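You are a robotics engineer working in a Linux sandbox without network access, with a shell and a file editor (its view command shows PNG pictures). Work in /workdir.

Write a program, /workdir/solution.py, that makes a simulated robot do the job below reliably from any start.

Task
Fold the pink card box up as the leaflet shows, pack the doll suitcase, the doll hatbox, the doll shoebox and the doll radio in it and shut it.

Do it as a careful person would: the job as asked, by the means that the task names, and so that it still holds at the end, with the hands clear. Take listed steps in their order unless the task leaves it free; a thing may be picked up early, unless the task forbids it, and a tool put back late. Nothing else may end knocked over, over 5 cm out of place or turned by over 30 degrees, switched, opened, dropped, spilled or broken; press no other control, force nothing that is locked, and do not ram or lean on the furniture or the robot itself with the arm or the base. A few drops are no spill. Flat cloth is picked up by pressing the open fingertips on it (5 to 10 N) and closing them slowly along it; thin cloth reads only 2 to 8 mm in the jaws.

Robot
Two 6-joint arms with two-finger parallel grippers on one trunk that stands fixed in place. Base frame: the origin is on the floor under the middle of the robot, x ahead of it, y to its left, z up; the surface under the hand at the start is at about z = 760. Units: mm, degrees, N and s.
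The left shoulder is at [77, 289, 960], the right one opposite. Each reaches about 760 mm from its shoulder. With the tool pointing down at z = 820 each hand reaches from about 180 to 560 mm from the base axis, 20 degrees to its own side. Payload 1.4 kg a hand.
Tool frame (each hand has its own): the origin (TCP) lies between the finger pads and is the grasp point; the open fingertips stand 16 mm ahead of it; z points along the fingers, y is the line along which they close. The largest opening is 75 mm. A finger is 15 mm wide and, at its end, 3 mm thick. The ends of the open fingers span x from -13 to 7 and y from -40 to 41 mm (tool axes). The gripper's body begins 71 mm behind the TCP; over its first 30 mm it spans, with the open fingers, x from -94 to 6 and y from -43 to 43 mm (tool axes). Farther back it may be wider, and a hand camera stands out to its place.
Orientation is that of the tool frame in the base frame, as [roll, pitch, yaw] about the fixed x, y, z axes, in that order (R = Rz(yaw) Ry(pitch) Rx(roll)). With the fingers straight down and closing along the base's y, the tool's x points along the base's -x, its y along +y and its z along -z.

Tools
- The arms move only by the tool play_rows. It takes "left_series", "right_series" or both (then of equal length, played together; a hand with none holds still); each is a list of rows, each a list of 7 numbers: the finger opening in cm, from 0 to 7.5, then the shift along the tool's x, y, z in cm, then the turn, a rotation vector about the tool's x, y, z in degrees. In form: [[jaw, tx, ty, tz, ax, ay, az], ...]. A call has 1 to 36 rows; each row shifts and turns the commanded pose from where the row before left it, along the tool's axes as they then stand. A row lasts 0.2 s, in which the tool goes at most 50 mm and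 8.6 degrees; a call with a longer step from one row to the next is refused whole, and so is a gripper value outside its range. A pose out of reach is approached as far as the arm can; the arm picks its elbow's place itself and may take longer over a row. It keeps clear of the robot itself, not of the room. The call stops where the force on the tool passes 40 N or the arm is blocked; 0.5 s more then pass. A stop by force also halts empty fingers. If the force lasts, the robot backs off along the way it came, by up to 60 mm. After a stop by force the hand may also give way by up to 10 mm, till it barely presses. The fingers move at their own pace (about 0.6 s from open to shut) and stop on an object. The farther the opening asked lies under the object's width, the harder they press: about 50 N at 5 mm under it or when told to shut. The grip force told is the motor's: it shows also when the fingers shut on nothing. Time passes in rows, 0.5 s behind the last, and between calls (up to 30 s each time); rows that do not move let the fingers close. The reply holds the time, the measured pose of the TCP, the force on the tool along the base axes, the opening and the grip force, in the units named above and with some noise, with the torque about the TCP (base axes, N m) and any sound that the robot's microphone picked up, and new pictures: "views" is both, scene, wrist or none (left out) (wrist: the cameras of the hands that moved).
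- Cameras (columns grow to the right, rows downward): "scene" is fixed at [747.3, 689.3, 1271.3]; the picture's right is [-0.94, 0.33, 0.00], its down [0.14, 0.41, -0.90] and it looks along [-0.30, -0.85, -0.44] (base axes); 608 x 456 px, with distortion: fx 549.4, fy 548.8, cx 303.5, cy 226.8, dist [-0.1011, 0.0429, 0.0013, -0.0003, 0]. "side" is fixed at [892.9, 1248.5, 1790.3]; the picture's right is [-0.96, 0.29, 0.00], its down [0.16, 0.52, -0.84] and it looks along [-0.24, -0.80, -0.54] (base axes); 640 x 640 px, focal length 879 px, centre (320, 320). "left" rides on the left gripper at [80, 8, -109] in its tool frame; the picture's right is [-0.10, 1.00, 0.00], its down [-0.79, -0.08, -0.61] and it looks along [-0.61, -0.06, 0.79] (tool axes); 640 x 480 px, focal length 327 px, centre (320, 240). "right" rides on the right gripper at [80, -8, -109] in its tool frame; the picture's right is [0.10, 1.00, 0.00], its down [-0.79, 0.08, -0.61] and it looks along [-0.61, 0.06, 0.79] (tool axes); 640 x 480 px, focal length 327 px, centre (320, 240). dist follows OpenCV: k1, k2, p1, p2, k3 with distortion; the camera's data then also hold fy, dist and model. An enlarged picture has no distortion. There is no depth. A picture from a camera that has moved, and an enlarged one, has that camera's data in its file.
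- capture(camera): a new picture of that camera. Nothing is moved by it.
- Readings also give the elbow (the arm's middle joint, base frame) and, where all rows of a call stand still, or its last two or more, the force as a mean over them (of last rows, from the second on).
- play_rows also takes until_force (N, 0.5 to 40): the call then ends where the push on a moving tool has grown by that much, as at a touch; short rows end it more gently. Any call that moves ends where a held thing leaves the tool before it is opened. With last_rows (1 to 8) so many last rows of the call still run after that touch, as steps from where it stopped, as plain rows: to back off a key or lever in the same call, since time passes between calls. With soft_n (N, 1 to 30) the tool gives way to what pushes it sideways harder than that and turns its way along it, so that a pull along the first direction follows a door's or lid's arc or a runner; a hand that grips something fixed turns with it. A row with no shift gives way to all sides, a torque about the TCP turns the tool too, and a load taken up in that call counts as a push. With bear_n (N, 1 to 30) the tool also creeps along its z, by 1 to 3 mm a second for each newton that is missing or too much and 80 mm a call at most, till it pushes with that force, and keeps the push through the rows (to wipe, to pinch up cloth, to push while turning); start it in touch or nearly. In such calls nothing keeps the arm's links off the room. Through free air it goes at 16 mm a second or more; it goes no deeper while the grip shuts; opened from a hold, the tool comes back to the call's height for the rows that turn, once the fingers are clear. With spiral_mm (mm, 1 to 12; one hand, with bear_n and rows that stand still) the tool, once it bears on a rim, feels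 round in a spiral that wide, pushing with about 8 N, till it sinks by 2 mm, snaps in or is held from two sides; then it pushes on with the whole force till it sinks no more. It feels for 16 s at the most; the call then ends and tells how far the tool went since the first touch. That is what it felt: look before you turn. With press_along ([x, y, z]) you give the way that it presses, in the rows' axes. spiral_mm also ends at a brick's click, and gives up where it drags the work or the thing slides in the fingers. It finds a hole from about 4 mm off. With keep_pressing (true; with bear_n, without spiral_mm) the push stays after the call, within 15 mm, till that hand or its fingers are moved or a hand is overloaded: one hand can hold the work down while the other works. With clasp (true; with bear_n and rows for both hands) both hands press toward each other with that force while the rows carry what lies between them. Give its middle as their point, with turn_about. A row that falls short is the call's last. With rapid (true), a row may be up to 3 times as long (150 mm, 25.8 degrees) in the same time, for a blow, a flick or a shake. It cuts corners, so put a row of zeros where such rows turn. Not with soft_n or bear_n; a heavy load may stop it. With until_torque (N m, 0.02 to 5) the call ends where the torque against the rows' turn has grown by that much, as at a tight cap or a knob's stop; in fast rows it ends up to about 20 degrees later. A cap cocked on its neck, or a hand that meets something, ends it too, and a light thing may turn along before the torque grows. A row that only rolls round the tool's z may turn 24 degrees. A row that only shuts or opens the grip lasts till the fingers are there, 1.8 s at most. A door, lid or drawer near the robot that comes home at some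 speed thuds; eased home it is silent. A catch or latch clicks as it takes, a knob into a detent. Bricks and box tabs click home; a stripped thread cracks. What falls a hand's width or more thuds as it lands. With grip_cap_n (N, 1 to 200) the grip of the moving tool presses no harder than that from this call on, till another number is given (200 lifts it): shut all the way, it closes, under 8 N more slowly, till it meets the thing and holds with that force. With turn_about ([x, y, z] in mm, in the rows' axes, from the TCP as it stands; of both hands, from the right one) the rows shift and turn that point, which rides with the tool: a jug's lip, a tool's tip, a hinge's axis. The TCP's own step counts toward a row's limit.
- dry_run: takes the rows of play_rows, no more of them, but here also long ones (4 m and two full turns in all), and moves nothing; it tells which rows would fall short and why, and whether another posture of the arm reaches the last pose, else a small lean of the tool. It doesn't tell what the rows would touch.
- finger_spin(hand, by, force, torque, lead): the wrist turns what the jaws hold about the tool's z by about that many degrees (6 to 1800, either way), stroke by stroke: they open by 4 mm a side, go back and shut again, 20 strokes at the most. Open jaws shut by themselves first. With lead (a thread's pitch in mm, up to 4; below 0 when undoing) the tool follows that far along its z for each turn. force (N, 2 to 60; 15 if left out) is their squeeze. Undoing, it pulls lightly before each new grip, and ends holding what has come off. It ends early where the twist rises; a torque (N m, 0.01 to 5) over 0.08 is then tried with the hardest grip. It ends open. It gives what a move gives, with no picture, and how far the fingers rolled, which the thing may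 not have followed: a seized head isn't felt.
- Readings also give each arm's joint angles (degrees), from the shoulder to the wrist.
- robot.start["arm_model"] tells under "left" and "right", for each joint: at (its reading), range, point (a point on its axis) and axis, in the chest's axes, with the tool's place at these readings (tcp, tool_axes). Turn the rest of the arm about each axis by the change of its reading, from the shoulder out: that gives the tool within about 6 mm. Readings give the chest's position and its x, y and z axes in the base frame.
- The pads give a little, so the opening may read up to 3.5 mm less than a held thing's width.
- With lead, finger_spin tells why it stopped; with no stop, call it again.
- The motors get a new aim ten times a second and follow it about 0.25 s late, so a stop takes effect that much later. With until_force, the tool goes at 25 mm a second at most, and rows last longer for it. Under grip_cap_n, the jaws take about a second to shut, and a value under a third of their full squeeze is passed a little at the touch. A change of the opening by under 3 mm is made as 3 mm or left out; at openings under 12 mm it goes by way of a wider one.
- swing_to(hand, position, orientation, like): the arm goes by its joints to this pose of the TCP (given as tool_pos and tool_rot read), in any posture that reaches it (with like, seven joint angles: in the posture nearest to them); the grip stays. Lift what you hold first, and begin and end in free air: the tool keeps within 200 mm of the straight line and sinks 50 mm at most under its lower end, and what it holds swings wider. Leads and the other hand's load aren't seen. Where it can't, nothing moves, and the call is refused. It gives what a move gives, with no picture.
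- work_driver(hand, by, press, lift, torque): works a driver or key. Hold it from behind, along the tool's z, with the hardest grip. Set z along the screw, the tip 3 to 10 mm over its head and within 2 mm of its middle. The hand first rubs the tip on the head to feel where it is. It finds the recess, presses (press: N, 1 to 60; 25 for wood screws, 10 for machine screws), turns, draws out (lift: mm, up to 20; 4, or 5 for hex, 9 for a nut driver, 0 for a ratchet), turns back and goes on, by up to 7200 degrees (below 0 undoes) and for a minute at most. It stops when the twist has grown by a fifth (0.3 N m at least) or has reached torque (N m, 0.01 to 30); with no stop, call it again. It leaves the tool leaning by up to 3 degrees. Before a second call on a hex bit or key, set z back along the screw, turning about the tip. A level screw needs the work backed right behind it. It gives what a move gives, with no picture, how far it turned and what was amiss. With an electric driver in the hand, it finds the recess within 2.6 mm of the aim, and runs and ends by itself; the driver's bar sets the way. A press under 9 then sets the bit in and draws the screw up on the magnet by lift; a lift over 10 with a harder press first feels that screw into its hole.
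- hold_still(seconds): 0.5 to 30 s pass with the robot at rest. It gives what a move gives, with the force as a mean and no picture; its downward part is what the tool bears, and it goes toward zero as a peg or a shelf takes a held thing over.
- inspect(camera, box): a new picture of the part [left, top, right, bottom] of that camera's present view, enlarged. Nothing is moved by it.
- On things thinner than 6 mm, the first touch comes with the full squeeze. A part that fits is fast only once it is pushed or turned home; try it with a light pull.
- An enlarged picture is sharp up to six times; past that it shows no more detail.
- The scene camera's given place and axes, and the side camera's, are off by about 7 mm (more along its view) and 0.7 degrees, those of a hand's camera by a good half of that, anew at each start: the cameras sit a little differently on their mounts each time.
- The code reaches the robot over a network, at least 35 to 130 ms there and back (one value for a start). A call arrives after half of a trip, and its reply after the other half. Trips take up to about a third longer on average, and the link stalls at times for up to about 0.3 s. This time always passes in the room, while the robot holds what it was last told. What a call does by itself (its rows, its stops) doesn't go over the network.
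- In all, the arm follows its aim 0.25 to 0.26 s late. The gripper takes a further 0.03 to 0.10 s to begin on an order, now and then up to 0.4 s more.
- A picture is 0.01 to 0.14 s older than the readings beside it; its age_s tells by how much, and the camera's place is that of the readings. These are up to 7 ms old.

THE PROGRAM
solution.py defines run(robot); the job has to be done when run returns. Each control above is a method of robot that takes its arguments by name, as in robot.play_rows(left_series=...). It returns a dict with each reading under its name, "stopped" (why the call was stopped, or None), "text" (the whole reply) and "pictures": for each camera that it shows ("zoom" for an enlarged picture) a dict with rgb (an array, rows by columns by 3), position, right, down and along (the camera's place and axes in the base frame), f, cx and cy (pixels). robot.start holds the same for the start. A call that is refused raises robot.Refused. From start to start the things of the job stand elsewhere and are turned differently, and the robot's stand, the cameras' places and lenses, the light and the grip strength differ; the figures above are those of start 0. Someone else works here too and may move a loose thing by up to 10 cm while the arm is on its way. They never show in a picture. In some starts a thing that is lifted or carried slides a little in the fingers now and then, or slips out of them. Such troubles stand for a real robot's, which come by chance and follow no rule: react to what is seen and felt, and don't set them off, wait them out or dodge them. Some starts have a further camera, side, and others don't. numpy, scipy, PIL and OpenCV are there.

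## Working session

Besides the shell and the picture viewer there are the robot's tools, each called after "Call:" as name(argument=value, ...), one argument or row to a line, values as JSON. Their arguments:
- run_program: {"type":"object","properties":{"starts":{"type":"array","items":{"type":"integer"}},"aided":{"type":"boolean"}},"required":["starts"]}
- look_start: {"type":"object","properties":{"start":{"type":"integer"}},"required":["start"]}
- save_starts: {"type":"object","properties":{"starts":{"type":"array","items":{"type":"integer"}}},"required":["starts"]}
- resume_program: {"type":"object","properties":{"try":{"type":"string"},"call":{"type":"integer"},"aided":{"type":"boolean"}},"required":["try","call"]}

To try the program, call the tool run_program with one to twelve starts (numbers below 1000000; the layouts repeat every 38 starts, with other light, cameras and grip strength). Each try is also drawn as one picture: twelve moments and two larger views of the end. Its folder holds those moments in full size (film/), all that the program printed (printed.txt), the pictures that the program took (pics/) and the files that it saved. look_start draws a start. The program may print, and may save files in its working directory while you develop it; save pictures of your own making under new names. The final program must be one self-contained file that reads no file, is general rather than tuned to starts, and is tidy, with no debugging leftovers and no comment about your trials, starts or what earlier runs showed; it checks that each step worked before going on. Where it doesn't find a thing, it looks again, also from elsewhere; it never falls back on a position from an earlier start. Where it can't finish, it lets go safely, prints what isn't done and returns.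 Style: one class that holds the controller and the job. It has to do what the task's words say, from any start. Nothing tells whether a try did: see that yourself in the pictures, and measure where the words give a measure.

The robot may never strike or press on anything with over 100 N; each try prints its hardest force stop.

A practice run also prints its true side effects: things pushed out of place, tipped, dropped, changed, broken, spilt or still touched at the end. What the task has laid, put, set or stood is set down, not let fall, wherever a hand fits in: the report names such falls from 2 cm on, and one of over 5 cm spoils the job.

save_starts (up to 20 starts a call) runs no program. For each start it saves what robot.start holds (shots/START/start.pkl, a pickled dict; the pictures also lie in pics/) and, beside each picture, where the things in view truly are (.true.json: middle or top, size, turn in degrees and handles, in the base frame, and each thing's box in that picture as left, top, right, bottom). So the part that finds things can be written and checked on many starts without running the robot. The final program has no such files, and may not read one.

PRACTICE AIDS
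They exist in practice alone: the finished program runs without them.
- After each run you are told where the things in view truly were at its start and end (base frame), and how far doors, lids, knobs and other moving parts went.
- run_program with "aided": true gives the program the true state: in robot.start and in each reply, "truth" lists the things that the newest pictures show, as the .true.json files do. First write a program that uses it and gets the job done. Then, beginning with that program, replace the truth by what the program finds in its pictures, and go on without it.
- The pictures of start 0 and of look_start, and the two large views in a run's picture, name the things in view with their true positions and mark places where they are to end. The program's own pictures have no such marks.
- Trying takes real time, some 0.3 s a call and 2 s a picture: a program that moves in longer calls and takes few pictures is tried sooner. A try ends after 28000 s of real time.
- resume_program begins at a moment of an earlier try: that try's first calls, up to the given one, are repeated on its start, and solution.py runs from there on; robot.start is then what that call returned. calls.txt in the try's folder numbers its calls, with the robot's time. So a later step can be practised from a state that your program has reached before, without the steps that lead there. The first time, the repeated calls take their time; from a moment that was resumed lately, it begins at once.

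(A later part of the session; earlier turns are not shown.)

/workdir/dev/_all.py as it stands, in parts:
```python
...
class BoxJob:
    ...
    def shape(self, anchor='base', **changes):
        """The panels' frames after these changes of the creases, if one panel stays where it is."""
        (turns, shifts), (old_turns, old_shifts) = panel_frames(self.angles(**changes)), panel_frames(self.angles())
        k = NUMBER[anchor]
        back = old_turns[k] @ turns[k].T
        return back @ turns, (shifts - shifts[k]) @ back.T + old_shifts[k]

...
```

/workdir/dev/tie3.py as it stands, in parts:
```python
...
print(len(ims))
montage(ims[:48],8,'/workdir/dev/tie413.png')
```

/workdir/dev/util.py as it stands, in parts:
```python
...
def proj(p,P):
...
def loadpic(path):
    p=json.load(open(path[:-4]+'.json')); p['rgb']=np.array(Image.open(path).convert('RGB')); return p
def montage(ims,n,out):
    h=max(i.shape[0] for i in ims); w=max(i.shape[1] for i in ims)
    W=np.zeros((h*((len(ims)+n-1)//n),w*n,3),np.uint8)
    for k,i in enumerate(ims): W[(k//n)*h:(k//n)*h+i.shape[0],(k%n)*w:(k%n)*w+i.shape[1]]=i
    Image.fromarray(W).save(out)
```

```bash
cd /workdir; sed -n 1419,1672p solution.py
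```

```text
    def vantage(self, names, pictures):
        """A picture from a new place, where a free hand sees best how some creases stand."""
        panels = CARRIED[:, [NUMBER[name] for name in names]].any(1)
        rows, best = EDGES[panels[EDGES[:, 0].astype(int)]], (0,)
        points = card_points(self.shape())[panels[CARD[:, 0].astype(int)]]
        points = points[::len(points) // 8 + 1]
        for picture in {picture['name']: picture for picture in pictures if picture['name'] in SIDE}.values():
            hand, other = picture['name'], OTHER[picture['name']]
            q, axes, eyes = self.lookouts(hand, points.mean(0) + [-200, -200, 90], points.mean(0) + [200, 200, 220], 30)
            centres, radii = self.arm_balls(other, self.reading(other), self.opening(other))
            rays = unit(points - eyes[:, None])[:, :, None]
            hidden = (np.linalg.norm(np.cross(centres[radii > 0] - eyes[:, None, None], rays), axis=-1) < radii[radii > 0] + 10).any(-1)
            merit = (self.in_sight(axes, eyes, points) & ~hidden).mean(1) ** 2 * np.exp(-np.linalg.norm(q - self.reading(hand), axis=1) / 200)
            for old in pictures:
                merit *= 1 - np.exp(-((eyes - self.camera(old, self.x)[1]) ** 2).sum(1) / 80 ** 2)
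            keep = np.argsort(-merit)[:100]
            keep = keep[self.clearance(hand, q[keep], self.jaw[hand]) > 25]
            (_, at, _, across, seen), (_, moved, *_) = (
                edge_pixels(picture, axes[keep], eyes[keep], self.shape(**{name: self.angle(name) + step for name in names}), rows,
                            np.ones(picture['rgb'].shape[:2], bool)) for step in (0, 1))
            merit = merit[keep] * (seen * np.minimum(abs(((moved - at) * across).sum(-1)), 1.2)).sum(1)
            if merit.max(initial=0) > best[0]:
                best = merit.max(), hand, q[keep[merit.argmax()]]
        if not best[0]:
            self.unpin()
            return self.survey(1) if len(self.idle_hands()) == 2 else []
        self.bring({best[1]: (best[2], self.jaw[best[1]])})
        return [self.shoot(best[1])]

    def guess_lid(self, pictures):
        """Takes the lid to stand as the card's outline in pictures suggests."""
        views, flap = [self.edge_view(picture) for picture in pictures], self.angle('flap') if self.angle('flap') < 75 else 55
        states = [self.angles(back=back, lid=lid, flap=88 if lid > 75 else flap)
                  for back, lid in ((0, 0), (30, 2), (45, 20), (50, 42), (68, 55), (88, 62), (88, 78), (88, 93))]
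        self.x[CREASES] = max(states, key=lambda angles: climb(lambda pose: self.card_cover(views, pose, angles), self.x[BOX], [6, 6, 3], 0)[0])

    def look(self, **expected):
        """Brings the estimate up to date, after a step that should have left some creases at these angles. Where
        the pictures leave a doubt, more are taken from elsewhere."""
        seated = SEATED if self.clicks > 1 else {}
        self.x[CREASES] = self.angles(**{**expected, **seated})
        fast = (*seated, *('rearL', 'rearR', 'wingL', 'wingR', 'flap') * any(map(self.packed, self.items)))
        names, others = [name for name in expected if name not in fast], [name for name in NAMES[1:] if name not in fast]
        pictures, before, quality = self.snapshots(), self.supposing(), 1
        for count, least in enumerate((.2, .1, 0, 0)):
            self.x, self.P, self.items = before.x.copy(), before.P.copy(), dict(before.items)
            if count > 1 and quality < 0:
                self.shift_box(max(self.find_box(pictures)[0], key=lambda pose: (count == 2) * cos(pose[2] - self.x[2])))
                self.forget(BOX, [6, 6, 2])
            if 'lid' in names:
                self.guess_lid(pictures)
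            quality, doubtful = self.update(pictures, names, others)
            if quality > least and (not doubtful or count > 1):
                return
            if quality > least:
                pictures += self.vantage(doubtful, pictures)
            elif count < 3:
                self.unpin()
                pictures += self.survey(1 + count)
        raise Trouble("the box isn't to be made out")

    # ------------------------------------------------------------ choosing poses

    def options(self, hand, move, count):
        """The best of a move's variants that this hand can do: their numbers, joint readings and merits."""
        move.axes = np.broadcast_to(move.axes, move.places.shape + (3,))
        q, room = self.joints(hand, move.places, move.axes)
        room = room.min(1)
        merit, reached = move.merit + .3 * np.minimum(room, 18), np.nonzero(room > 5)[0]
        for failed in self.failed[hand]:
            merit -= 7 * np.exp(-((q[:, 1] - failed) ** 2).sum(1) / 40 ** 2)
        for k, load in getattr(move, 'loads', {}).items():
            extra = self.push(hand, q[reached, k], load)
            give = shift_by(hand, q[reached, k], extra) / GIVE
            merit[reached] -= 12 * np.maximum(give - .8, 0)
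            room[reached] *= (give < 1.3) & (joint_room(q[reached, k] + extra) > 2)
        order, slacks = np.argsort(self.random.normal(size=len(room)) * (1 + count / 50) - merit), np.full(len(room), 8.)
        order, found = order[room[order] > 5], np.zeros(0, int)
        for first in range(0, min(len(order), 1500), 4 * count):
            keep = order[first:first + 4 * count]
            for k, (jaw, shape) in enumerate(zip(move.jaws, move.shapes)):
                if len(keep):
                    gaps = self.gaps(hand, q[keep, k], jaw, shape, skip=('arm', *move.skip))
                    slack = np.min([gap for name, gap in gaps.items() if name not in move.touch], 0)
                    slacks[keep] = np.minimum(slacks[keep], slack)
                    keep = keep[(slack > 1.5) & (np.min(list(gaps.values()), 0) > -3)]
            for k, load in getattr(move, 'loads', {}).items():
                keep = keep[self.beam_gap(hand, q[keep, k] + self.push(hand, q[keep, k], load)) > 4]
            if hasattr(move, 'beside'):
                apart = self.apart(hand, q[keep, -3:, None], 0, move.beside, 74).min((1, 2))
                merit[keep] += .3 * np.minimum(apart - 20, 0)
                keep = keep[apart > -15]
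            found = np.r_[found, keep]
            if len(found) >= count:
                break
        merit += .5 * (slacks - 8)
        found = found[np.argsort(-merit[found])][:count]
        return found, q[found], merit[found]

    def pins(self, region):
        """A move in which the shut fingers come down between two corners, on flat card or on the front wall's top.
        On flat card they don't lean far sideways, where a fingertip's edge would dig in."""
        axes = self.leans(50, 9000 if region == RIM else 3200)
        axes = axes[(abs(axes[:, 2, 1]) < .56) | (region == RIM)]
        spots = np.c_[self.random.uniform(*region, (len(axes), 2)), np.full(len(axes), 51. if region == RIM else 3.)]
        tips = foremost(axes, -Z) + np.outer(-2 * np.sign(axes[:, 2, 1]), Y)
        under = [name for name in NAMES if panel_gap(self.shape(), name, spots).min() < 8 and (region == RIM or abs(self.angle(name)) < 20)]
        merit = -.1 * acos(-axes[:, 2, 2]) - .02 * np.linalg.norm(spots[:, :2] - np.mean(region, 0), axis=1)
        return SimpleNamespace(places=(spots - apply(axes, tips))[:, None] + [30 * Z, 0 * Z], axes=axes[:, None].repeat(2, 1),
                               merit=merit, jaws=[0, 0], touch=('table', *under), skip=(), spot=spots, tip=tips)

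    def holds(self, move):
        """Ways to hold the box down in a move's region, while it goes through its shapes."""
        held = move.shapes[:getattr(move, 'release', None)]
        shapes = [self.shape(), *held[::-max(1, len(held) // 5)]]
        keys, ways = np.minimum(range(len(shapes)), 1), [self.pins(move.region)]
        if self.hold and np.array_equal(np.clip(self.hold.spot[:2], *move.region), self.hold.spot[:2]):
            ways.insert(0, varied(self.hold, merit=np.array([6.]), places=self.hold.places[None], axes=self.hold.axes[None], kept=True))
        return [varied(way, places=way.places[:, keys], axes=way.axes[:, keys], shapes=shapes, jaws=0 * keys, loads={1: move.press})
                for way in ways]

    def card_clear(self, poses, move):
        """For each pose of the box, whether the card that a move raises stays clear of the things around."""
        points, now = np.array([card_points(shape) for shape in move.shapes[::-2]]), card_points(self.shape())
        points = points[points[..., 2] > now[:, 2] + 12][::3]
        return (self.field[cells(in_room(poses, points))] > 0).all(1)

    def choose(self, moves):
        """The best hand and variant among some moves, its joint readings, and the other hand's hold if one is needed."""
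        @lru_cache(None)
        def helps(hand, k):
            ways = [way for way in self.holds(moves[k]) if getattr(way, 'hand', hand) == hand]
            return [(way, *self.options(hand, way, 200 // len(ways))) for way in ways]

        @lru_cache(None)
        def sequels(hand, k):
            return self.options(hand, moves[k].sequel, 60)[1]

        choices, best = [], (-np.inf,)
        for k, move in enumerate(moves):
            for hand in [*getattr(move, 'hands', SIDE)] * int(self.card_clear(self.x[None, BOX], move)[0]):
                choices += [(merit, hand, k, number, q) for number, q, merit in zip(*self.options(hand, move, 24))]
        for merit, hand, k, number, q in sorted(choices, key=lambda choice: -choice[0]):
            move, other = moves[k], OTHER[hand]
            if not hasattr(move, 'region'):
                return hand, variant(move, number), q, None
            if hasattr(move, 'sequel') and (self.apart(hand, q[-3:-1, None, None], 74, sequels(other, k), 0).min((0, 2)) > 8).sum() < 4:
                continue
            for way, held, held_q, held_merit in helps(other, k):
                both = merit + held_merit + 4
                if hasattr(move, 'out'):
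                    both -= .1 * abs(np.cross(np.reshape(way.spot, (-1, 3))[held] - move.places[number, 1], move.out)[:, 2])
                both = self.side_by_side(hand, move, q, held_q, both, best[0] + 1)
                if both.max(initial=-np.inf) > best[0]:
                    hold = self.hold if hasattr(way, 'kept') else varied(variant(way, held[both.argmax()]), hand=other)
                    best = both.max(), hand, variant(move, number), q, hold
        if len(best) == 1:
            raise OutOfReach('no pose of the arms reaches the place')
        return best[1:]

    def side_by_side(self, hand, move, q, held_q, merit, least):
        """The merits of holds during a move, lowered where the arms come close; holds under the least are ruled out.
        The robot also keeps apart the poses that the arms are sent to in order to push."""
        held_q = np.concatenate([held_q[:, :2], held_q[:, 1:2] + self.push(OTHER[hand], held_q[:, 1:2], move.press)], 1)
        last = getattr(move, 'release', len(q)) - 1
        poses = [(k, q[k], 0) for k in (0, *range(last, 0, -2))] + \
                [(k, q[k] + self.push(hand, q[k], load), 5) for k, load in getattr(move, 'loads', {}).items()]
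        lowered = merit.copy()
        for k, pose, ease in poses:
            rest = lowered > least
            if rest.any():
                apart = (self.apart(hand, pose, move.jaws[k], held_q[rest][:, [1, 2] if k else [0, 0]], 0) + [ease, 5]).min(1)
                lowered[rest] = np.where(apart > 5, np.minimum(lowered[rest], merit[rest] - 4 + .2 * apart), -np.inf)
        return np.where(lowered > least, lowered, -np.inf)

    def arrange(self, moves):
        """Chooses a hand and a variant among some moves, holds the box with the other hand if the move asks for
        that, and brings the hand to the move's first pose."""
        hand, move, q, hold = self.choose(moves)
        self.failed[hand].append(q[1])
        self.bent.update(self.unsure)
        ends, other = {hand: (q[0], move.jaws[0])}, OTHER[hand]
        if hold is None or hold is not self.hold:
            self.unpin()
            if hold:
                ends[hold.hand] = self.joints(hold.hand, hold.places[0], hold.axes[0])[0], 0
                self.failed[hold.hand].append(ends[hold.hand][0])
            elif self.apart(hand, q, 75, self.reading(other), 75).min() < 25 or \
                    min(self.clearance(other, self.reading(other), 75, frames=shape, skip=('arm',)) for shape in move.shapes) < 30:
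                ends[other] = PARK, self.jaw[other]
        self.bring(ends)
        self.confirm(*self.unsure)
        if hold:
            self.pin(hold, move.press)
        return hand, move

    def confirm(self, *names):
        """Makes sure that the box and these of its creases are still as they were when a move was planned."""
        pose, angles = self.x[BOX], self.angles()
        quality, _ = self.update(self.snapshots(), [], names)
        if quality < 0 or (abs(self.x[BOX] - pose) > [9, 9, 4]).any() or abs(self.angles() - angles).max() > 12:
            raise Moved("the box isn't as it was")

    def bring(self, ends, margin=10):
        """Takes the hands to their joint readings and openings, one after the other, parking one if it is in the way."""
        orders = [[(hand, *ends[hand]) for hand in order] for order in permutations(ends)]
        parked = {hand: (hand, PARK, self.jaw[hand]) for hand in ends}
        orders += [[parked[order[-1][0]], *order] for order in orders] + \
                  [[parked[step[0]] for step in order] + order for order in orders if len(order) > 1]
        for (more, tries), order in product(((12, 0), (12, 60), (0, 60), (0, 400)), orders):
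            state, ways = {hand: (self.reading(hand), self.opening(hand)) for hand in SIDE}, []
            for hand, end, jaw in order:
                opening, other = max(jaw, state[hand][1]), state[OTHER[hand]]
                up, down = (self.raised(hand, q, opening, other) for q in (state[hand][0], end))
                way = self.apart(hand, end, opening, *other) > 3 and self.way_between(hand, up, down, opening, margin + more, other, tries)
                if not way:
                    break
                state[hand] = end, jaw
                ways.append([up, *way, end])
            else:
                for (hand, _, jaw), way in zip(order, ways):
                    self.travel(hand, way, jaw)
                return
        raise Trouble('the arms find no free way')

    def pin(self, hold, press):
        """Presses the box on the table with a force."""
        hand, place, tip = hold.hand, hold.places[1], hold.tip
        if not self.hold:
            place = place + self.lead(hand, [place + 9 * Z], [0 * Z], tip) * [1, 1, .5]
            self.follow(hand, [place - Z] * 3, forces=[-2 * Z, press * Z * .6, press], tip=tip, step=6)
        if np.linalg.norm(self.force[hand] - press) > 1:
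            self.follow(hand, self.tool(hand, self.goal[hand])[0], forces=press, tip=tip)
        self.hold, hold.press = hold, press
        if self.point(hand, tip)[2] < hold.spot[2] - 14 + .7 * press[2]:
            raise Trouble('the fingers slipped off the wall')

    def unpin(self):
        hold, self.hold = self.hold, None
        if hold:
            place = self.tool(hold.hand, self.goal[hold.hand])[0]
            self.follow(hold.hand, [place, place + 33 * Z], tip=hold.tip, step=9)

    # ------------------------------------------------------------ folding

    def upright(self, across, lean, pitch=35, count=1500):
        """Tool axes whose fingers close along a level direction and lean toward it, and the finger on that side."""
        side = self.random.choice([-1., 1.], count)
        y = np.outer(side, across)
        pitches = self.random.uniform(-pitch, pitch, count)
        axes = about(np.cross(Z, across), self.random.uniform(*lean, count)) @ about(across, pitches) @ \
            np.stack([np.cross(y, -Z), y, 0 * y - Z], -1)
        return axes, side, -.1 * abs(pitches)
```

```bash
cd /workdir/dev; python - <<'E'
from util import *
ims=[]
for n in '849_zoom 857_right 860_right 863_right 866_right 869_right 872_right 875_right 878_right 881_right 893_zoom 895_right'.split():
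    p=loadpic(f'/workdir/runs/094_start413/pics/{n}.png'); im=cv2.resize(p['rgb'],(480,360),interpolation=cv2.INTER_AREA)
    u=proj(p,np.array([545,-103,764.]))*480/p['rgb'].shape[1]
    cv2.circle(im,np.int32(u).tolist(),22,(0,0,255),1); cv2.putText(im,n,(5,20),0,.7,(0,0,255),2); ims.append(im)
montage(ims,4,'tie413.png')
E
```

```text
(no output)
```

View /workdir/dev/tie413.png

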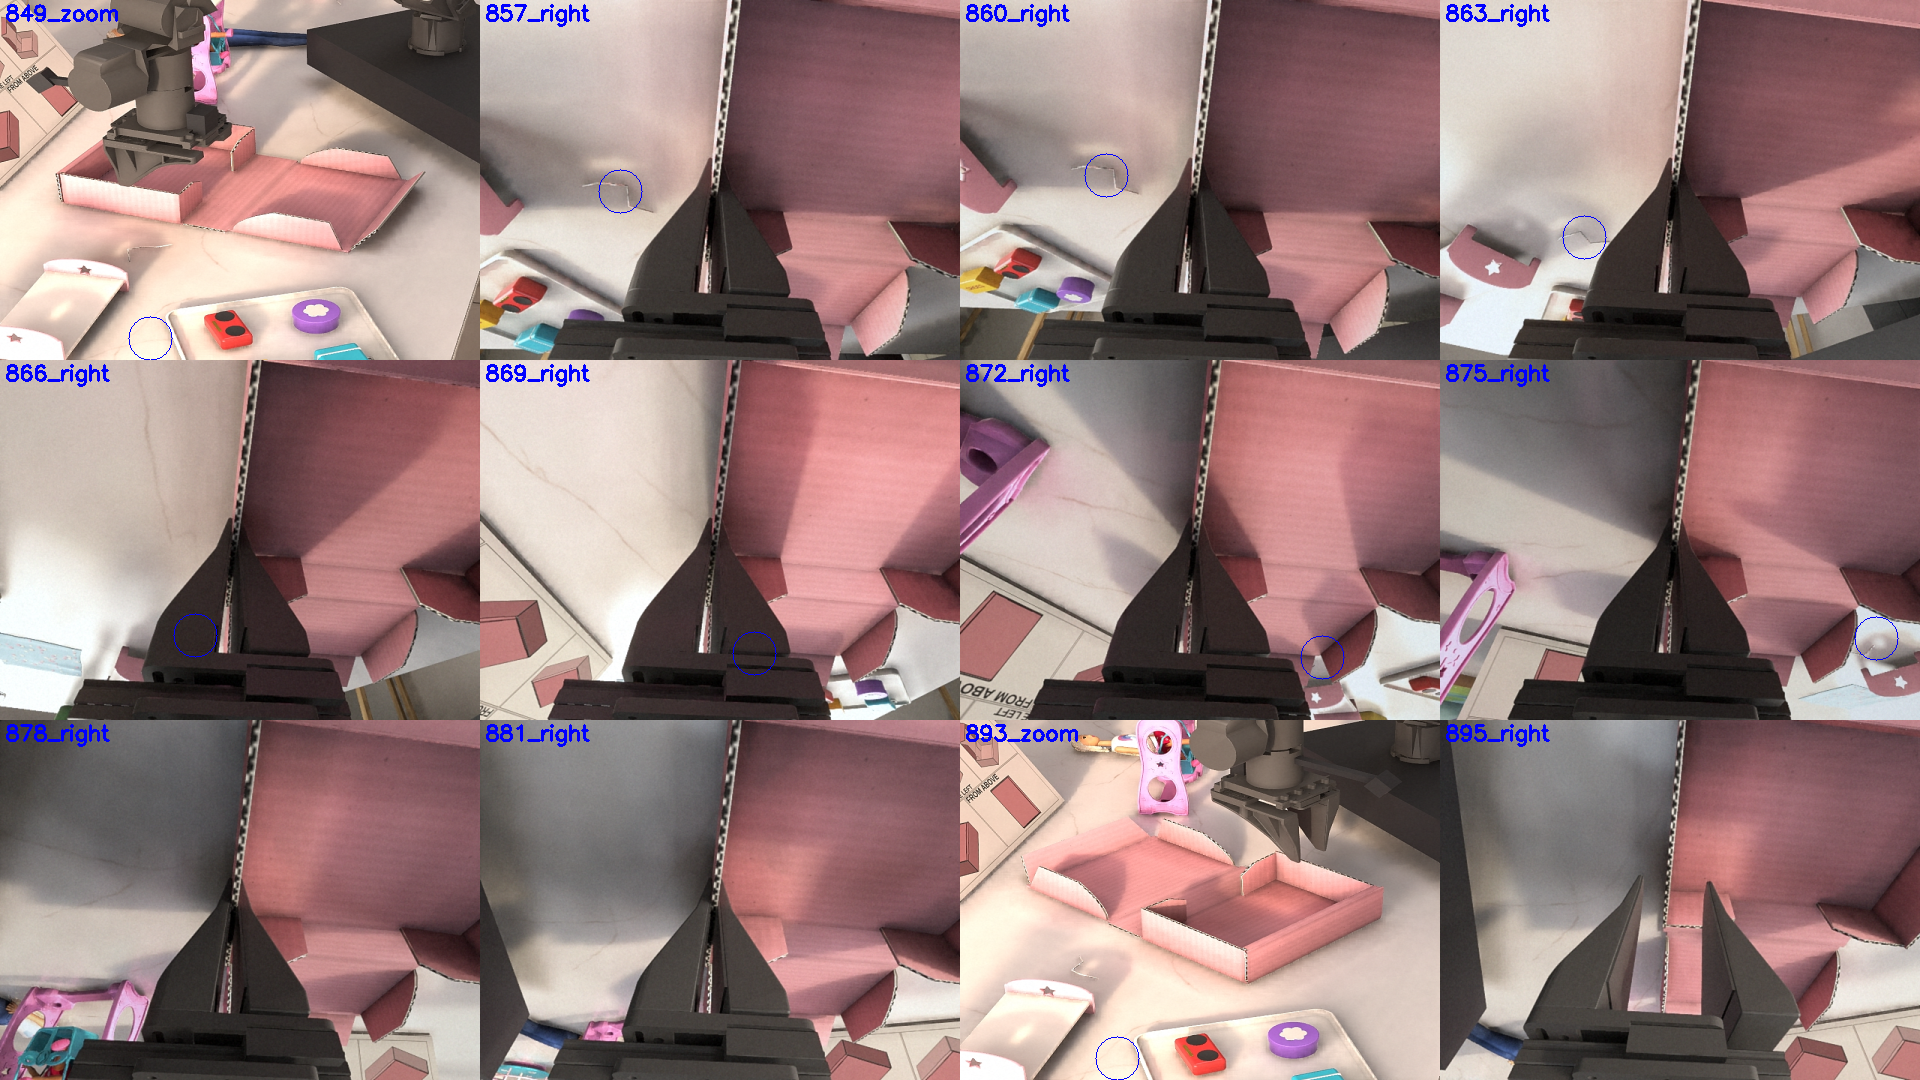

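```bash
cd /workdir; grep -h -A14 "slide from.*tilt 7" runs/089_start261/log.txt | cut -c1-200 | head -60; grep -n -A8 "^def tilted" solution.py; sed -n '/^PANELS/,/^}/p' solution.py; grep -n "capture" runs/094_start413/calls.txt | awk -F: '$1>780 && $1<860' | tr '\n' ';'
```

```text
318:def tilted(frames, angle):
319-    """The panels' frames when the box rides on its front edge."""
320-    swing, edge = about(X, angle), card_points(frames)[:, 1].min() * Y
321-    return swing @ frames[0], (frames[1] - edge) @ swing.T + edge
322-
323-
324-def panel_gap(frames, name, points):
325-    """Distance of points of the box frame from a panel."""
326-    k = NUMBER[name]
PANELS = box_panels()
NAMES = list(PANELS)
NUMBER = {name: k for k, name in enumerate(NAMES)}
SWINGS = np.array([(-45, 175) if 'ear' in name else (0, 96 if name in ('front', 'back', 'lid') else 120) for name in NAMES])
TORQUE = 190.0  # N mm that it takes to fold a long crease
SEATED = dict(front=90, top=81, inner=99, earL=90, earR=90, sideL=91, sideR=91)  # the creases that the tabs lock
AJAR = 63  # the lid's angle while its flap is bent in
MIDDLE, RIM = ((-60, -55), (60, 55)), ((-40, -67), (40, -66.5))
# A panel's width, the stretch of its edge where it is pushed, and where the box is then held down.
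STROKES = {'sideL': (48.1, (-40, 40), MIDDLE), 'sideR': (48.1, (-40, 40), MIDDLE), 'flap': (40.3, (-40, 40), ((-45, 135), (45, 190))),
           'wingL': (40, (182, 220), ((-25, 150), (70, 225))), 'wingR': (40, (182, 220), ((-70, 150), (25, 225)))}
# Where a wall that stands is gripped: between two points of the flat blank, and the way in from its edge.
GRIPS = {'sideL': ([(-130, -35, 1.5), (-130, 48, 1.5)], X), 'sideR': ([(130, -35, 1.5), (130, 48, 1.5)], -X),
         'wingL': ([(-117, 168, 1.5), (-117, 205, 1.5)], X), 'wingR': ([(117, 168, 1.5), (117, 205, 1.5)], -X),
         'front': ([(-70, -113, 4), (70, -113, 4)], Y)}
# Where a panel is held down, and by which walls the rest of the blank is then tipped up.
TIPPING = {'front': (((-22, -92), (22, -83)), ('sideL', 'sideR')),
           'sideL': (((-116, -30), (-107, 30)), ('sideR',)), 'sideR': (((107, -30), (116, 30)), ('sideL',)),
           'wingL': (((-109, 182), (-102, 212)), ('sideR', 'wingR')), 'wingR': (((102, 182), (109, 212)), ('sideL', 'wingL')),
           'flap': (((-25, 263), (25, 270)), ('sideL', 'sideR', 'wingL', 'wingR'))}


def carriers(name):
    """The panels whose creases move this one."""
    return [name] + carriers(PANELS[name][0]) if PANELS[name][0] else []


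CARRIED = np.array([[other in carriers(name) for other in NAMES] for name in NAMES])


def panel_frames(angles):
    """Turn and shift that take each panel from the flat blank to its place in the box frame."""
    turns = np.moveaxis(turn(np.array([panel[2] for panel in PANELS.values()]) * np.asarray(angles)[..., None]), -3, 0)
    axes, shifts = [turns[0]], [0 * turns[0, ..., 0]]
    for k, (parent, point, *_) in list(enumerate(PANELS.values()))[1:]:
        axes.append(axes[NUMBER[parent]] @ turns[k])
        shifts.append(apply(axes[NUMBER[parent]], point - turns[k] @ point) + shifts[NUMBER[parent]])
    return np.stack(axes, -3), np.stack(shifts, -2)


def edge_samples(step=4):
    """Rows [panel, x, y, outward x, outward y, kind] along the panels' edges: 0 for a fold, 1 for a cut, 2 for a slot."""
    rows = []
    for k, (name, (*_, outline, cuts)) in enumerate(PANELS.items()):
        edges = [(a, b, i in cuts) for i, (a, b) in enumerate(zip(outline, np.roll(outline, -1, 0)))]
        if name == 'base':
            for x0, x1 in ((34.5, 71.1), (-71.1, -34.5)):
                edges += [((x0, -62.8), (x1, -62.8), 2), ((x1, -67.5), (x0, -67.5), 2)]
        if name == 'inner':
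            edges[3:] = [((x0, y), (x1, y), 1) for x0, x1, y in ((-90.4, -71, -172.9), (-68, -38, -175.7), (-35, 35, -172.9),
                                                                 (38, 68, -175.7), (71, 90.4, -172.9))]
        for a, b, kind in edges:
            way = np.subtract(b, a)
            count, along = max(1, int(np.linalg.norm(way) / step)), unit(way)
            rows += [[k, *(a + way * (i + .5) / count), along[1], -along[0], kind] for i in range(count)]
    return np.array(rows)


EDGES = edge_samples()


def outside(name, flat):
    """How far points of the flat blank lie outside a panel's outline (below zero: inside)."""
    outline = PANELS[name][3]
    along = unit(np.roll(outline, -1, 0) - outline)
    normals = np.c_[along[:, 1], -along[:, 0]]
    return (flat[..., :2] @ normals.T - (outline * normals).sum(1)).max(-1)


def card_samples(step=18):
    """Rows [panel, x, y] spread over the blank."""
    rows = []
    for k, (name, (*_, outline, _)) in enumerate(PANELS.items()):
        lines = [np.linspace(low, high, int((high - low) / step) + 2) for low, high in zip(outline.min(0), outline.max(0))]
        grid = np.array(list(product(*lines)))
        rows += [[k, *point] for point in (*grid[outside(name, grid) < .1], *outline)]
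    return np.unique(rows, axis=0)


CARD = card_samples()


def card_points(frames):
    k = CARD[:, 0].astype(int)
    return apply(frames[0][..., k, :, :], np.c_[CARD[:, 1:], 0 * k + 1.5]) + frames[1][..., k, :]


def tilted(frames, angle):
    """The panels' frames when the box rides on its front edge."""
    swing, edge = about(X, angle), card_points(frames)[:, 1].min() * Y
    return swing @ frames[0], (frames[1] - edge) @ swing.T + edge


def panel_gap(frames, name, points):
    """Distance of points of the box frame from a panel."""
    k = NUMBER[name]
    flat = (points - frames[1][k]) @ frames[0][k]
    beside, above = outside(name, flat), abs(flat[..., 2] - 1.5) - 1.5
    return np.hypot(np.maximum(beside, 0), np.maximum(above, 0)) + np.minimum(np.maximum(beside, above), 0)


def card_between(frames, eye, points, own, upto=.995):
    """Whether the ray from the eye to each point meets a panel other than its own. Frames and eye may be stacks."""
    met, rays = np.zeros(points.shape[:-1], bool), points - eye[..., None, :]
    for k, name in enumerate(NAMES):
        turns = frames[0][..., k, :, :]
        start, ray = (eye - frames[1][..., k, :])[..., None, :] @ turns, rays @ turns
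        share = (1.5 - start[..., 2]) / np.where(abs(ray[..., 2]) < 1e-9, 1e-9, ray[..., 2])
        x, y = (start[..., i] + share * ray[..., i] for i in (0, 1))
        (left, near), (right, far) = PANELS[name][3].min(0), PANELS[name][3].max(0)
        close = (x > left) & (x < right) & (y > near) & (y < far) & (share > 0) & (share < upto) & (own != k)
        met[close] |= outside(name, np.c_[x[close], y[close]]) < 0
    return met


# ---------------------------------------------------------------- the things to pack

# name: size and hue
ITEMS = {'suitcase': ((60, 42, 18), 180), 'hatbox': ((44, 44, 18), 275), 'shoebox': ((50, 30, 18), 48), 'radio': ((52, 30, 17), 0)}
STOWAGE = np.array([[-84, -54], [84, 62]])  # the part of the box's bottom that its wings and flap leave free


def item_outline(name):
    """Points around an item's foot and top, from the middle of its foot."""
    angles = np.arange(0, 360, 15)
    ring = np.c_[cos(angles), sin(angles)]
    ring = ring if name == 'hatbox' else ring / abs(ring).max(1, keepdims=True)
    return np.array([[*point, z] for point in ring / 2 for z in (0, 1)]) * ITEMS[name][0]


def item_points(name, pose):
    """An item's outline in the base frame. Its pose is x, y, yaw and the height of its foot over the table."""
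    return in_room(pose[None], item_outline(name))[0] + pose[3] * Z


# ---------------------------------------------------------------- the room

CELL, CORNER, CELLS = 5, np.array([0, -800, TABLE]), np.array([220, 290, 80])
GROUND = np.stack(np.meshgrid(*map(np.arange, CELLS[:2]), 0, indexing='ij'), -1)[:, :, 0] * CELL + CORNER
LEVELS = (0, 12, 25, 45, 70, 100, 140, 190, 250, 330)
BEAM = np.array([[-120, -435, 792], [178, 435, 862]])
POSTS = ((0, 0, 45, 2000), (60, 300, 58, 950), (60, -300, 58, 950))  # x, y, radius and top of the mast and the arms' feet
AFAR = np.min([np.linalg.norm(GROUND - arm_foot(hand), axis=-1) for hand in SIDE], 0)  # from the nearer arm's foot


def cells(points):
    """Indices of the room's grid for points of the base frame."""
    return tuple(np.clip((points[..., i] - CORNER[i]) / CELL + .5, 0, CELLS[i] - 1).astype(np.intp) for i in range(points.shape[-1]))


def inside(mask):
    """How far each cell of the ground lies inside a mask."""
    return CELL * cv2.distanceTransform(np.uint8(mask), cv2.DIST_L2, 5).clip(0, 200)


def distance_field(heights):
    """Each cell's distance from the robot's beam and posts and from things of these heights on the table."""
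    z = CELL * np.arange(CELLS[2], dtype=np.float32)
    beside = np.linalg.norm(GROUND[..., :2] - np.clip(GROUND[..., :2], *BEAM[:, :2]), axis=-1).astype(np.float32)
    squares = beside[..., None] ** 2 + np.float32(z - np.clip(z, *BEAM[:, 2] - TABLE)) ** 2
    for x, y, radius, top in POSTS:
        beside = np.float32(np.linalg.norm(GROUND[..., :2] - [x, y], axis=-1, keepdims=True) - radius)
        squares = np.minimum(squares, beside.clip(0) ** 2 + (z + TABLE - top).clip(0) ** 2)
    for lower, upper in zip(LEVELS[:-1], LEVELS[1:]):
        squares = np.minimum(squares, inside(heights <= lower)[..., None] ** 2 + np.maximum(z - upper, 0) ** 2)
    return np.sqrt(squares)


def in_room(poses, points):
    """Where points of the box frame lie in the base frame, for each of many poses of the box."""
    places = np.tensordot(about(Z, poses[:, 2]), points, ([2], [-1]))
    return np.moveaxis(places, 1, -1) + np.c_[poses[:, :2], 0 * poses[:, 0] + TABLE].reshape(-1, *[1] * (points.ndim - 1), 3)


def at_poses(measure, poses, points):
    """A measure of some points of the box frame, for each of very many poses of the box."""
    return np.concatenate([measure(in_room(part, points)) for part in np.array_split(poses, len(poses) // 1000 + 1)])


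# ---------------------------------------------------------------- pictures

def project(picture, points):
    """Pixels of points given in the camera's axes."""
    x, y = (points[..., i] / np.maximum(points[..., 2], 1) for i in (0, 1))
    if picture.get('dist') is not None:
        k1, k2, p1, p2, k3 = picture['dist']
        r2 = np.minimum(x * x + y * y, 1.5)
        gain = 1 + k1 * r2 + k2 * r2 ** 2 + k3 * r2 ** 3
        x, y = x * gain + 2 * p1 * x * y + p2 * (r2 + 2 * x * x), y * gain + p1 * (r2 + 2 * y * y) + 2 * p2 * x * y
    return np.stack([picture['f'] * x + picture['cx'], picture.get('fy', picture['f']) * y + picture['cy']], -1)


def told_camera(picture):
    u, _, v = np.linalg.svd(np.array([picture['right'], picture['down'], picture['along']], float).T)
    return u @ v, np.array(picture['position'], float)


def white_of(image):
    """The colour that grey things have in a picture."""
    light = image.max(2)
    greys = image[(np.ptp(image, axis=2) < .2 * light) & (light > 80) & (light < 250)]
    return np.median(greys / greys.mean(1, keepdims=True), 0) if len(greys) > 500 else np.ones(3, np.float32)


def card_colour(image):
    """Which pixels have the colour of the card, which pales in bright light."""
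    green, blue = (image[..., i] / np.maximum(image[..., 0], 1) for i in (1, 2))
    palest = np.clip(.86 + (image[..., 0] - 215) / 440, .86, .94)
    return (green > .45) & (green < palest) & (blue - green > -.03) & (blue - green < .15) & (image[..., 0] > 22)


def tint(image, hue, card):
    """How strong the colour is in the pixels of about this hue. Where the card shows, a red has to be stronger than its pink."""
    hues, strength, light = np.moveaxis(cv2.cvtColor(image, cv2.COLOR_RGB2HSV), -1, 0)
    return strength * (abs((hues - hue + 180) % 360 - 180) < 17) * (strength > np.where(card * (hue < 20), .55, .2)) * (light > 35)


def disc(radius):
    return cv2.getStructuringElement(cv2.MORPH_ELLIPSE, (2 * radius + 1, 2 * radius + 1))


def grown(mask, *radii):
    """A mask or an image, widened by each of these radii in turn (below zero: narrowed)."""
    mask = np.float32(mask)
    for radius in radii:
        mask = (cv2.dilate if radius > 0 else cv2.erode)(mask, disc(abs(radius)))
    return mask


def likeness(first, second, mask):
    """How well the edges in two images agree within a mask, from 1 down."""
    def edges(image):
        light = np.log(image.mean(2) + 25)
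        return cv2.GaussianBlur(abs(cv2.GaussianBlur(light, (0, 0), 1) - cv2.GaussianBlur(light, (0, 0), 3)), (0, 0), 2)[mask]

    return np.corrcoef(edges(first), edges(second))[0, 1]


def lookup(view, image, points):
    """An image of a view's size, sampled where a grid of points of the base frame shows. Zero out of sight."""
    seen = (points - view.eye) @ view.axes
    pixels = np.where(seen[..., 2:] > 40, project(view.picture, seen), -9)
    return sample(cv2.copyMakeBorder(np.float32(image), 1, 1, 1, 1, cv2.BORDER_CONSTANT), pixels + 1)


def silhouette(view, points, parts, shrink=1):
    """The pixels that some convex solids cover. Parts tells the solid that each point belongs to."""
    seen = (points - view.eye) @ view.axes
    pixels = np.int32(np.clip((project(view.picture, seen) + .5) / shrink - .5, -2000, 2000) * 16)
    mask = np.zeros(np.array(view.free.shape) // shrink, np.uint8)
    for part in np.unique(parts[seen[:, 2] > 15]):
        cv2.fillConvexPoly(mask, cv2.convexHull(pixels[(parts == part) & (seen[:, 2] > 15)]), 1, shift=4)
    return mask > 0


def weighed(view, votes, place, shrink):
    """A view in which each pixel's vote weighs as much as its area at a place."""
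    size = np.array(view.free.shape[::-1]) // shrink
    weights = np.float32(votes * view.free)[:size[1] * shrink, :size[0] * shrink]
    area = (shrink * np.linalg.norm(view.eye - place) / view.picture['f']) ** 2
    return varied(view, shrink=shrink, weights=area * cv2.resize(weights, size.tolist(), interpolation=cv2.INTER_AREA))


def cover(views, points, parts):
    return sum(view.weights[silhouette(view, points, parts, view.shrink)].sum() for view in views)


def matches(views, masks):
    """For each cell of the ground, the share of the views that show it in their masks, a little above the table."""
    seen, matching = np.moveaxis(sum(lookup(view, np.dstack([view.free, view.free & mask]), GROUND + 10 * Z)
                                     for view, mask in zip(views, masks)), -1, 0)
    return matching / (seen + .5)


def climb(score, start, steps, halvings):
    """The best score near a start, and where it is found."""
    value, place, steps = score(start), start, np.diag(steps)
    for _ in range(halvings + 1):
        old = None
        while old != value:
            old = value
            for step in (*steps, *-steps):
                value, place = max((value, place), (score(place + step), place + step), key=lambda pair: pair[0])
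        steps = steps / 2
    return value, place


def sample(image, pixels):
    pixels = pixels.astype(np.float32)
    return cv2.remap(image, pixels[..., 0], pixels[..., 1], cv2.INTER_LINEAR, borderMode=cv2.BORDER_REPLICATE)


def edge_pixels(picture, axes, eye, frames, rows, free):
    """Where rows of the card's cut edges show in a picture: their points in the flat blank, their pixels, the ways
< truncated lines 304-2128 >
...e(0, 360, stride / 1.8), indexing='ij'), -1)
        poses = (self.x[BOX] + steps).reshape(-1, 3)
        poses[:, :2] += (about(Z, self.x[2]) @ middle - about(Z, poses[:, 2]) @ middle)[:, :2]
        origin = np.ravel_multi_index((16, 16, 0), steps.shape[:3])
        room, near = np.full(len(poses), -1.), np.arange(len(poses))
        hits = (self.room_gaps(in_room(self.x[None, BOX], lifted)) == 0).sum()
        for every in (23, 5, 1):
            near = near[at_poses(lambda places: (self.field[cells(places)] == 0).sum(1), poses[near], lifted[::every]) <= hits]
        room[near] = at_poses(lambda places: (gaps := self.room_gaps(places)).min(1) - (gaps == 0).sum(1), poses[near], lifted)
        near = near[room[near] >= -hits]
        feet = in_room(poses[near], np.c_[PANELS['base'][3] * .8, np.zeros(4)])
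        room[near] = np.minimum(room[near], self.table[cells(feet[..., :2])].min(1))
        grips = sum(self.within_reach(poses[near], self.wall_grips([]), 40).values())
        toll = np.full(len(poses), np.inf)
        toll[near] = (np.maximum(22 - room[near], 0) / 5) ** 3 + 12 / (grips + .01) + self.overlap(poses[near])
        toll, cost = toll.reshape(steps.shape[:3]), np.full(steps.shape[:3], np.inf)
        cost.flat[origin], strides = 0, np.linalg.norm(np.indices((3, 3, 3)) - 1, axis=0)
        for _ in range(45):
            cost = np.minimum(cost, ndimage.grey_erosion(cost, structure=-strides, mode='wrap') + toll)
        return poses, cost

    def make_room(self, groups):
        """Slides the box to a pose in which a step of the first group can be done, and as many later steps as may be.
        Tilted on its front edge, its lid clears low things. Where room is short, the margins around these are trimmed."""
        self.unpin()
        tilt = 7 * (self.angle('front') > 70)
        for stride, trim, breadth in ((18., 0, 3000), (18., 0, 12000), (9., 0, 12000), (8., 4, 12000), (5., 4, 12000), (5., 5, 12000), (10., 6, 12000)):
            self.field = distance_field(self.heights * ((self.heights > 12) | (inside(self.heights > 0) > CELL * trim)))
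            poses, cost = self.ways(stride, tilt)
            node = self.best_place(groups, poses, cost, stride, breadth)
            if node is not None:
                return self.slide(poses[self.way_back(cost, node)], tilt)
        raise Trouble('the box has no place where the arms reach it')

    def best_place(self, groups, poses, cost, stride, breadth):
        """The pose of a lattice in which the most steps can be done in a row, if there is one."""
        near = np.nonzero((cost.ravel() < 900) & (cost.ravel() > 0))[0]
        room = at_poses(lambda places: np.minimum(self.room_gaps(places), self.table[cells(places[..., :2])] + 15).min(1),
                        poses[near], card_points(self.shape()))
        merit = np.minimum(room, 30) / 15 - cost.flat[near] / 60 - self.overlap(poses[near])
        chance, job = np.minimum(room / 8, 1), self.supposing()
        for group in groups:
            keep = np.argsort(-merit - 6 * chance)[:breadth if group is groups[0] else 1200]
            near, merit, chance = near[keep], merit[keep], chance[keep]
            if chance.max(initial=0) < .05:
                break
            for rank, row in enumerate(-np.sort([-job.chances(poses[near], step.moves(job)) for step in group], 0)):
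                chance = chance * row
                merit = merit + chance + (np.log(chance + 1e-9) if group is groups[0] and rank == 0 else 0)
            job = job.supposing(**{name: angle for step in group for name, angle in step.after.items()})
        best = 0, None
        for count in range(min(round(200 / stride), len(near))):
            node = near[merit.argmax()]
            best = max(best, (self.supposing(poses[node]).steps_in_reach(groups), node), key=lambda pair: pair[0])
            if best[0] >= (1 if count > 8 else sum(map(len, groups)) if (chance > .3).any() else len(groups[0])):
                break
            merit -= 3 * np.exp(-(((poses[near] - poses[node]) / stride / [2.2, 2.2, .8]) ** 2).sum(1))
        return best[1]

    def steps_in_reach(self, groups):
        """How many steps can be done in a row where the box stands."""
        job, count = self, 0
        for group in groups:
            able = [job.can(step) for step in group]
            count += sum(able)
            if not all(able):
                break
            job = job.supposing(**{name: angle for step in group for name, angle in step.after.items()})
        return count

    def can(self, step):
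        try:
            return bool(self.choose(step.moves(self)))
        except OutOfReach:
            return False

    @staticmethod
    def way_back(cost, node):
        """The lattice's poses on the cheapest way to one of them."""
        way, moves = [node], np.indices((3, 3, 3)).reshape(3, -1) - 1
        while cost.flat[way[0]] > 0:
            around = np.ravel_multi_index(np.array(np.unravel_index(way[0], cost.shape))[:, None] + moves, cost.shape, mode='wrap')
            way.insert(0, around[np.where(around == way[0], np.inf, cost.flat[around] + np.linalg.norm(moves, axis=0)).argmin()])
        return way[1:]

    def shift_box(self, pose):
        """Takes it that the box has come to a pose, with the items in it."""
        frames = {name: self.item_frame(name) for name in self.items if self.packed(name)}
        self.x[BOX] = pose
        for name, (axes, foot) in frames.items():
            self.put(name, foot, atan2(axes[1, 0], axes[0, 0]))

    def slide(self, poses, tilt):
        """Slides the box through poses on the table, as far as one grip goes at a time. In a tight corner the hand may use up its margins."""
        while len(poses):
            (axes, origin), frames = self.box_frame(), self.shape()
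            steps = [(np.eye(3), 0 * Z)] + [(axes.T @ new, (place - origin) @ axes) for new, place in map(self.box_frame, poses)]

            def grips(count):
                shapes = [(step, tilted(frames, tilt)) for step in steps[:count + 1]] + [(steps[count], frames)]
                return self.wall_grips([(swing @ turns, shifts @ swing.T + shift) for (swing, shift), (turns, shifts) in shapes])

            reached = [np.cumprod(self.joints(hand, move.places[:500], move.axes[:500])[1] > 9, 1).sum(1) - 3
                       for move in grips(len(poses)) for hand in SIDE]
            for touch, count in product(((), (*NAMES, 'room')), range(np.clip(np.sort(np.ravel(reached))[-15], 1, len(poses)), 0, -1)):
                with suppress(OutOfReach):
                    hand, move = self.arrange([varied(move, touch=touch) for move in grips(min(count, 3) if touch else count)])
                    break
            else:
                raise Trouble('no hand can slide the box on')
            count = self.haul(hand, move, steps, tilt)
            self.shift_box([self.x[BOX], *poses][count])
            self.let_go(hand)
            self.doubt(BOX, [8, 8, 3])
            self.look()
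            if not count:
                raise Moved('the box has slipped in the fingers')
            poses = poses[count:]

    def haul(self, hand, move, steps, tilt):
        """Takes the box by a wall and goes some steps with it. It is set down early where the hand's pictures show that
        it has slipped, as its lid may then drag. Gives the number of steps that it went."""
        self.follow(hand, move.places[1], move.axes[1], step=7)
        lag = self.lead(hand, move.places[1:2], [0 * Z], TIP).clip(-6, 12)
        self.clamp(hand, 0)
        view = self.view(self.shoot(hand))
        for keys in np.split(np.arange(2, len(move.places) - 1), range(1, len(move.places) - 3, 3)):
            self.follow(hand, move.places[keys] + lag, move.axes[keys], step=8)
            before, view.image = view.image, self.shoot(hand)['image']
            if tilt and likeness(before, view.image, view.free & (view.card > 0)) < .7:
                break
        lag = self.lead(hand, move.places[keys[-1:]], [0 * Z], TIP, offset=lag)
        swing, shift = steps[keys[-1] - 2]
        self.follow(hand, swing @ move.places[1] + shift + lag * [1, 1, .5], swing @ move.axes[1])
        return keys[-1] - 2

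    # ------------------------------------------------------------ the job

    def steps(self):
        """The job, in groups of steps. The steps of a group may be taken in any order, unless one needs another."""
        def task(name, done, moves, action, needs=None, **after):
            return SimpleNamespace(name=name, done=done, moves=moves, action=action, needs=needs, after=after, tries=0, passed=False)

        def fold(name, least, rest, moves, action, title='', **more):
            def done():
                slack = 3 if name.startswith('wing') and not title and self.angle('back') < 12 else least / 4
                step.passed = self.angle(name) >= least - slack * step.passed
                return step.passed or any(map(self.packed, self.items))

            step = task(name + title, done, lambda job: moves(job, step.tries), action, name + ' ajar' if not title else None, **{name: rest}, **more)
            return step

        def ajar(name):
            return fold(name, 4.5, 10, lambda job, tries: job.ajar_moves(name, tries), self.set_ajar, ' ajar')

        def pack(name):
            def done():
                neat = self.packed(name, 5) and name not in self.fallen
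                step.passed = self.packed(name) and (neat or step.passed or step.tries > 5 or not self.pack_moves(name))
                return step.passed

            step = task(name, done, lambda job: job.pack_moves(name),
                        lambda moves, _: (self.rake if moves and hasattr(moves[0], 'way') else self.carry)(moves))
            return step

        sides = [fold(name, 76, 90, lambda job, _, name=name: [job.edge_stroke(name, 176, 32)], self.fold_flat) for name in ('sideL', 'sideR')]
        ears = [fold(name, 78, 90, lambda job, _, name=name: [job.ear_move(name)], self.fold_ear) for name in ('rearL', 'rearR', 'earL', 'earR')]
        roll = task('front wall', lambda: self.clicks > 1 and self.angle('front') > 75, lambda job: [job.tab_move() if job.angle('front') > 80 else job.roll_move()],
                    self.roll_front, 'front ajar', front=90, top=81, inner=99)
        wings = [fold(name, 86, 95, lambda job, _, name=name: [job.edge_stroke(name, 176, 15, 8)], self.fold_flat) for name in ('wingL', 'wingR')]
        flap = fold('flap', 42, 55, lambda job, tries: [job.edge_stroke('flap', min(108 + 8 * tries, 156))], self.fold_flat)
        back = task('back wall', lambda: self.angle('back') > (12 if self.angle('lid') < 42 else 73), lambda job: job.back_moves(),
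                    self.break_back, back=28, lid=2)
        lid = task('lid', lambda: self.angle('back') + self.angle('lid') > 175,
                   lambda job: [job.press_move() if job.angle('back') + job.angle('lid') > 165 else job.lid_move()],
                   lambda moves, tries: (self.shut_lid if hasattr(moves[0], 'sequel') else self.press_lid)(moves, tries), back=90, lid=90)
        return [sides + [ajar('sideL'), ajar('sideR')], ears, [ajar('front'), roll],
                wings + [flap, ajar('wingL'), ajar('wingR'), ajar('flap')], [back], [pack(name) for name in ITEMS], [lid]]

    def advance(self, groups):
        """Takes a step of the first group, or moves the box so that one can be taken."""
        for step in 3 * sorted(groups[0], key=lambda step: step.tries):
            if step.tries == 12:
                raise GivenUp(f'the {step.name} did not come right')
            with suppress(OutOfReach):
                self.unsure = list(step.after)
                step.action(step.moves(self), step.tries)
                step.tries += 1
                if step.done():
                    self.failed = {hand: [] for hand in SIDE}
                return
        self.unsure = []
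        self.make_room(groups)

    def withdraw(self):
        """Lets go and lifts the hands off the work."""
        hold, self.hold = self.hold, None
        for hand in sorted(SIDE, key=lambda hand: bool(hold) and hand == hold.hand):
            if self.tool(hand)[0][2] < 90 or self.clearance(hand, self.reading(hand), self.opening(hand), skip=('arm',)) < 3:
                with suppress(Stopped):
                    self.follow(hand, self.stay(hand))
                    place, axes = self.tool(hand)
                    if self.opening(hand) > 2:
                        self.clamp(hand, min(self.opening(hand) + 18, 75))
                    self.follow(hand, [place + 12 * (Z - axes[:, 2]), place + 60 * Z - 25 * axes[:, 2]], step=7)

    def work(self):
        """Takes the steps until all are done. One that has come undone is taken again. A call that the robot refuses,
        or a search that is left with no candidates, counts as a trouble too."""
        def to_do():
            left = [[step for step in group if not step.done()] for group in groups]
            names = [step.name for group in left for step in group]
            return [part for group in left for later in (False, True) if (part := [step for step in group if (step.needs in names) == later])]

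        groups, troubles, upset, setbacks = [], 0, False, (Trouble, self.robot.Refused, ValueError, IndexError)
        try:
            self.look_around()
            groups = self.steps()
            for _ in range(120):
                try:
                    if upset:
                        self.withdraw()
                        self.look(**{name: self.angle(name) for name in self.unsure})
                        upset = False
                    if not to_do():
                        break
                    self.advance(to_do())
                except setbacks as trouble:
                    print(trouble)
                    troubles, upset = troubles + (.3 if isinstance(trouble, Moved) else 1), True
                    if troubles > 16:
                        raise GivenUp('too much goes wrong') from trouble
        except (GivenUp, *setbacks) as trouble:
            print(trouble)
            with suppress(*setbacks):
                self.withdraw()
        with suppress(*setbacks):
            self.unpin()
            self.bring({hand: (PARK, 75) for hand in SIDE})
        left = [step.name for group in to_do() for step in group] if groups else ['everything']
        print('not done: ' + ', '.join(left) if left else 'the box is folded, packed and shut')


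def run(robot):
    BoxJob(robot).work()
789:789 1069.4 s capture;800:800 1101.1 s capture;801:801 1101.2 s capture;807:807 1106.2 s capture;810:810 1107.4 s capture;813:813 1110.1 s capture;816:816 1112.6 s capture;819:819 1115.3 s capture;822:822 1118.2 s capture;825:825 1121.0 s capture;828:828 1123.5 s capture;831:831 1125.4 s capture;843:843 1132.3 s capture;844:844 1132.4 s capture;853:853 1150.6 s capture;854:854 1150.6 s capture;
```

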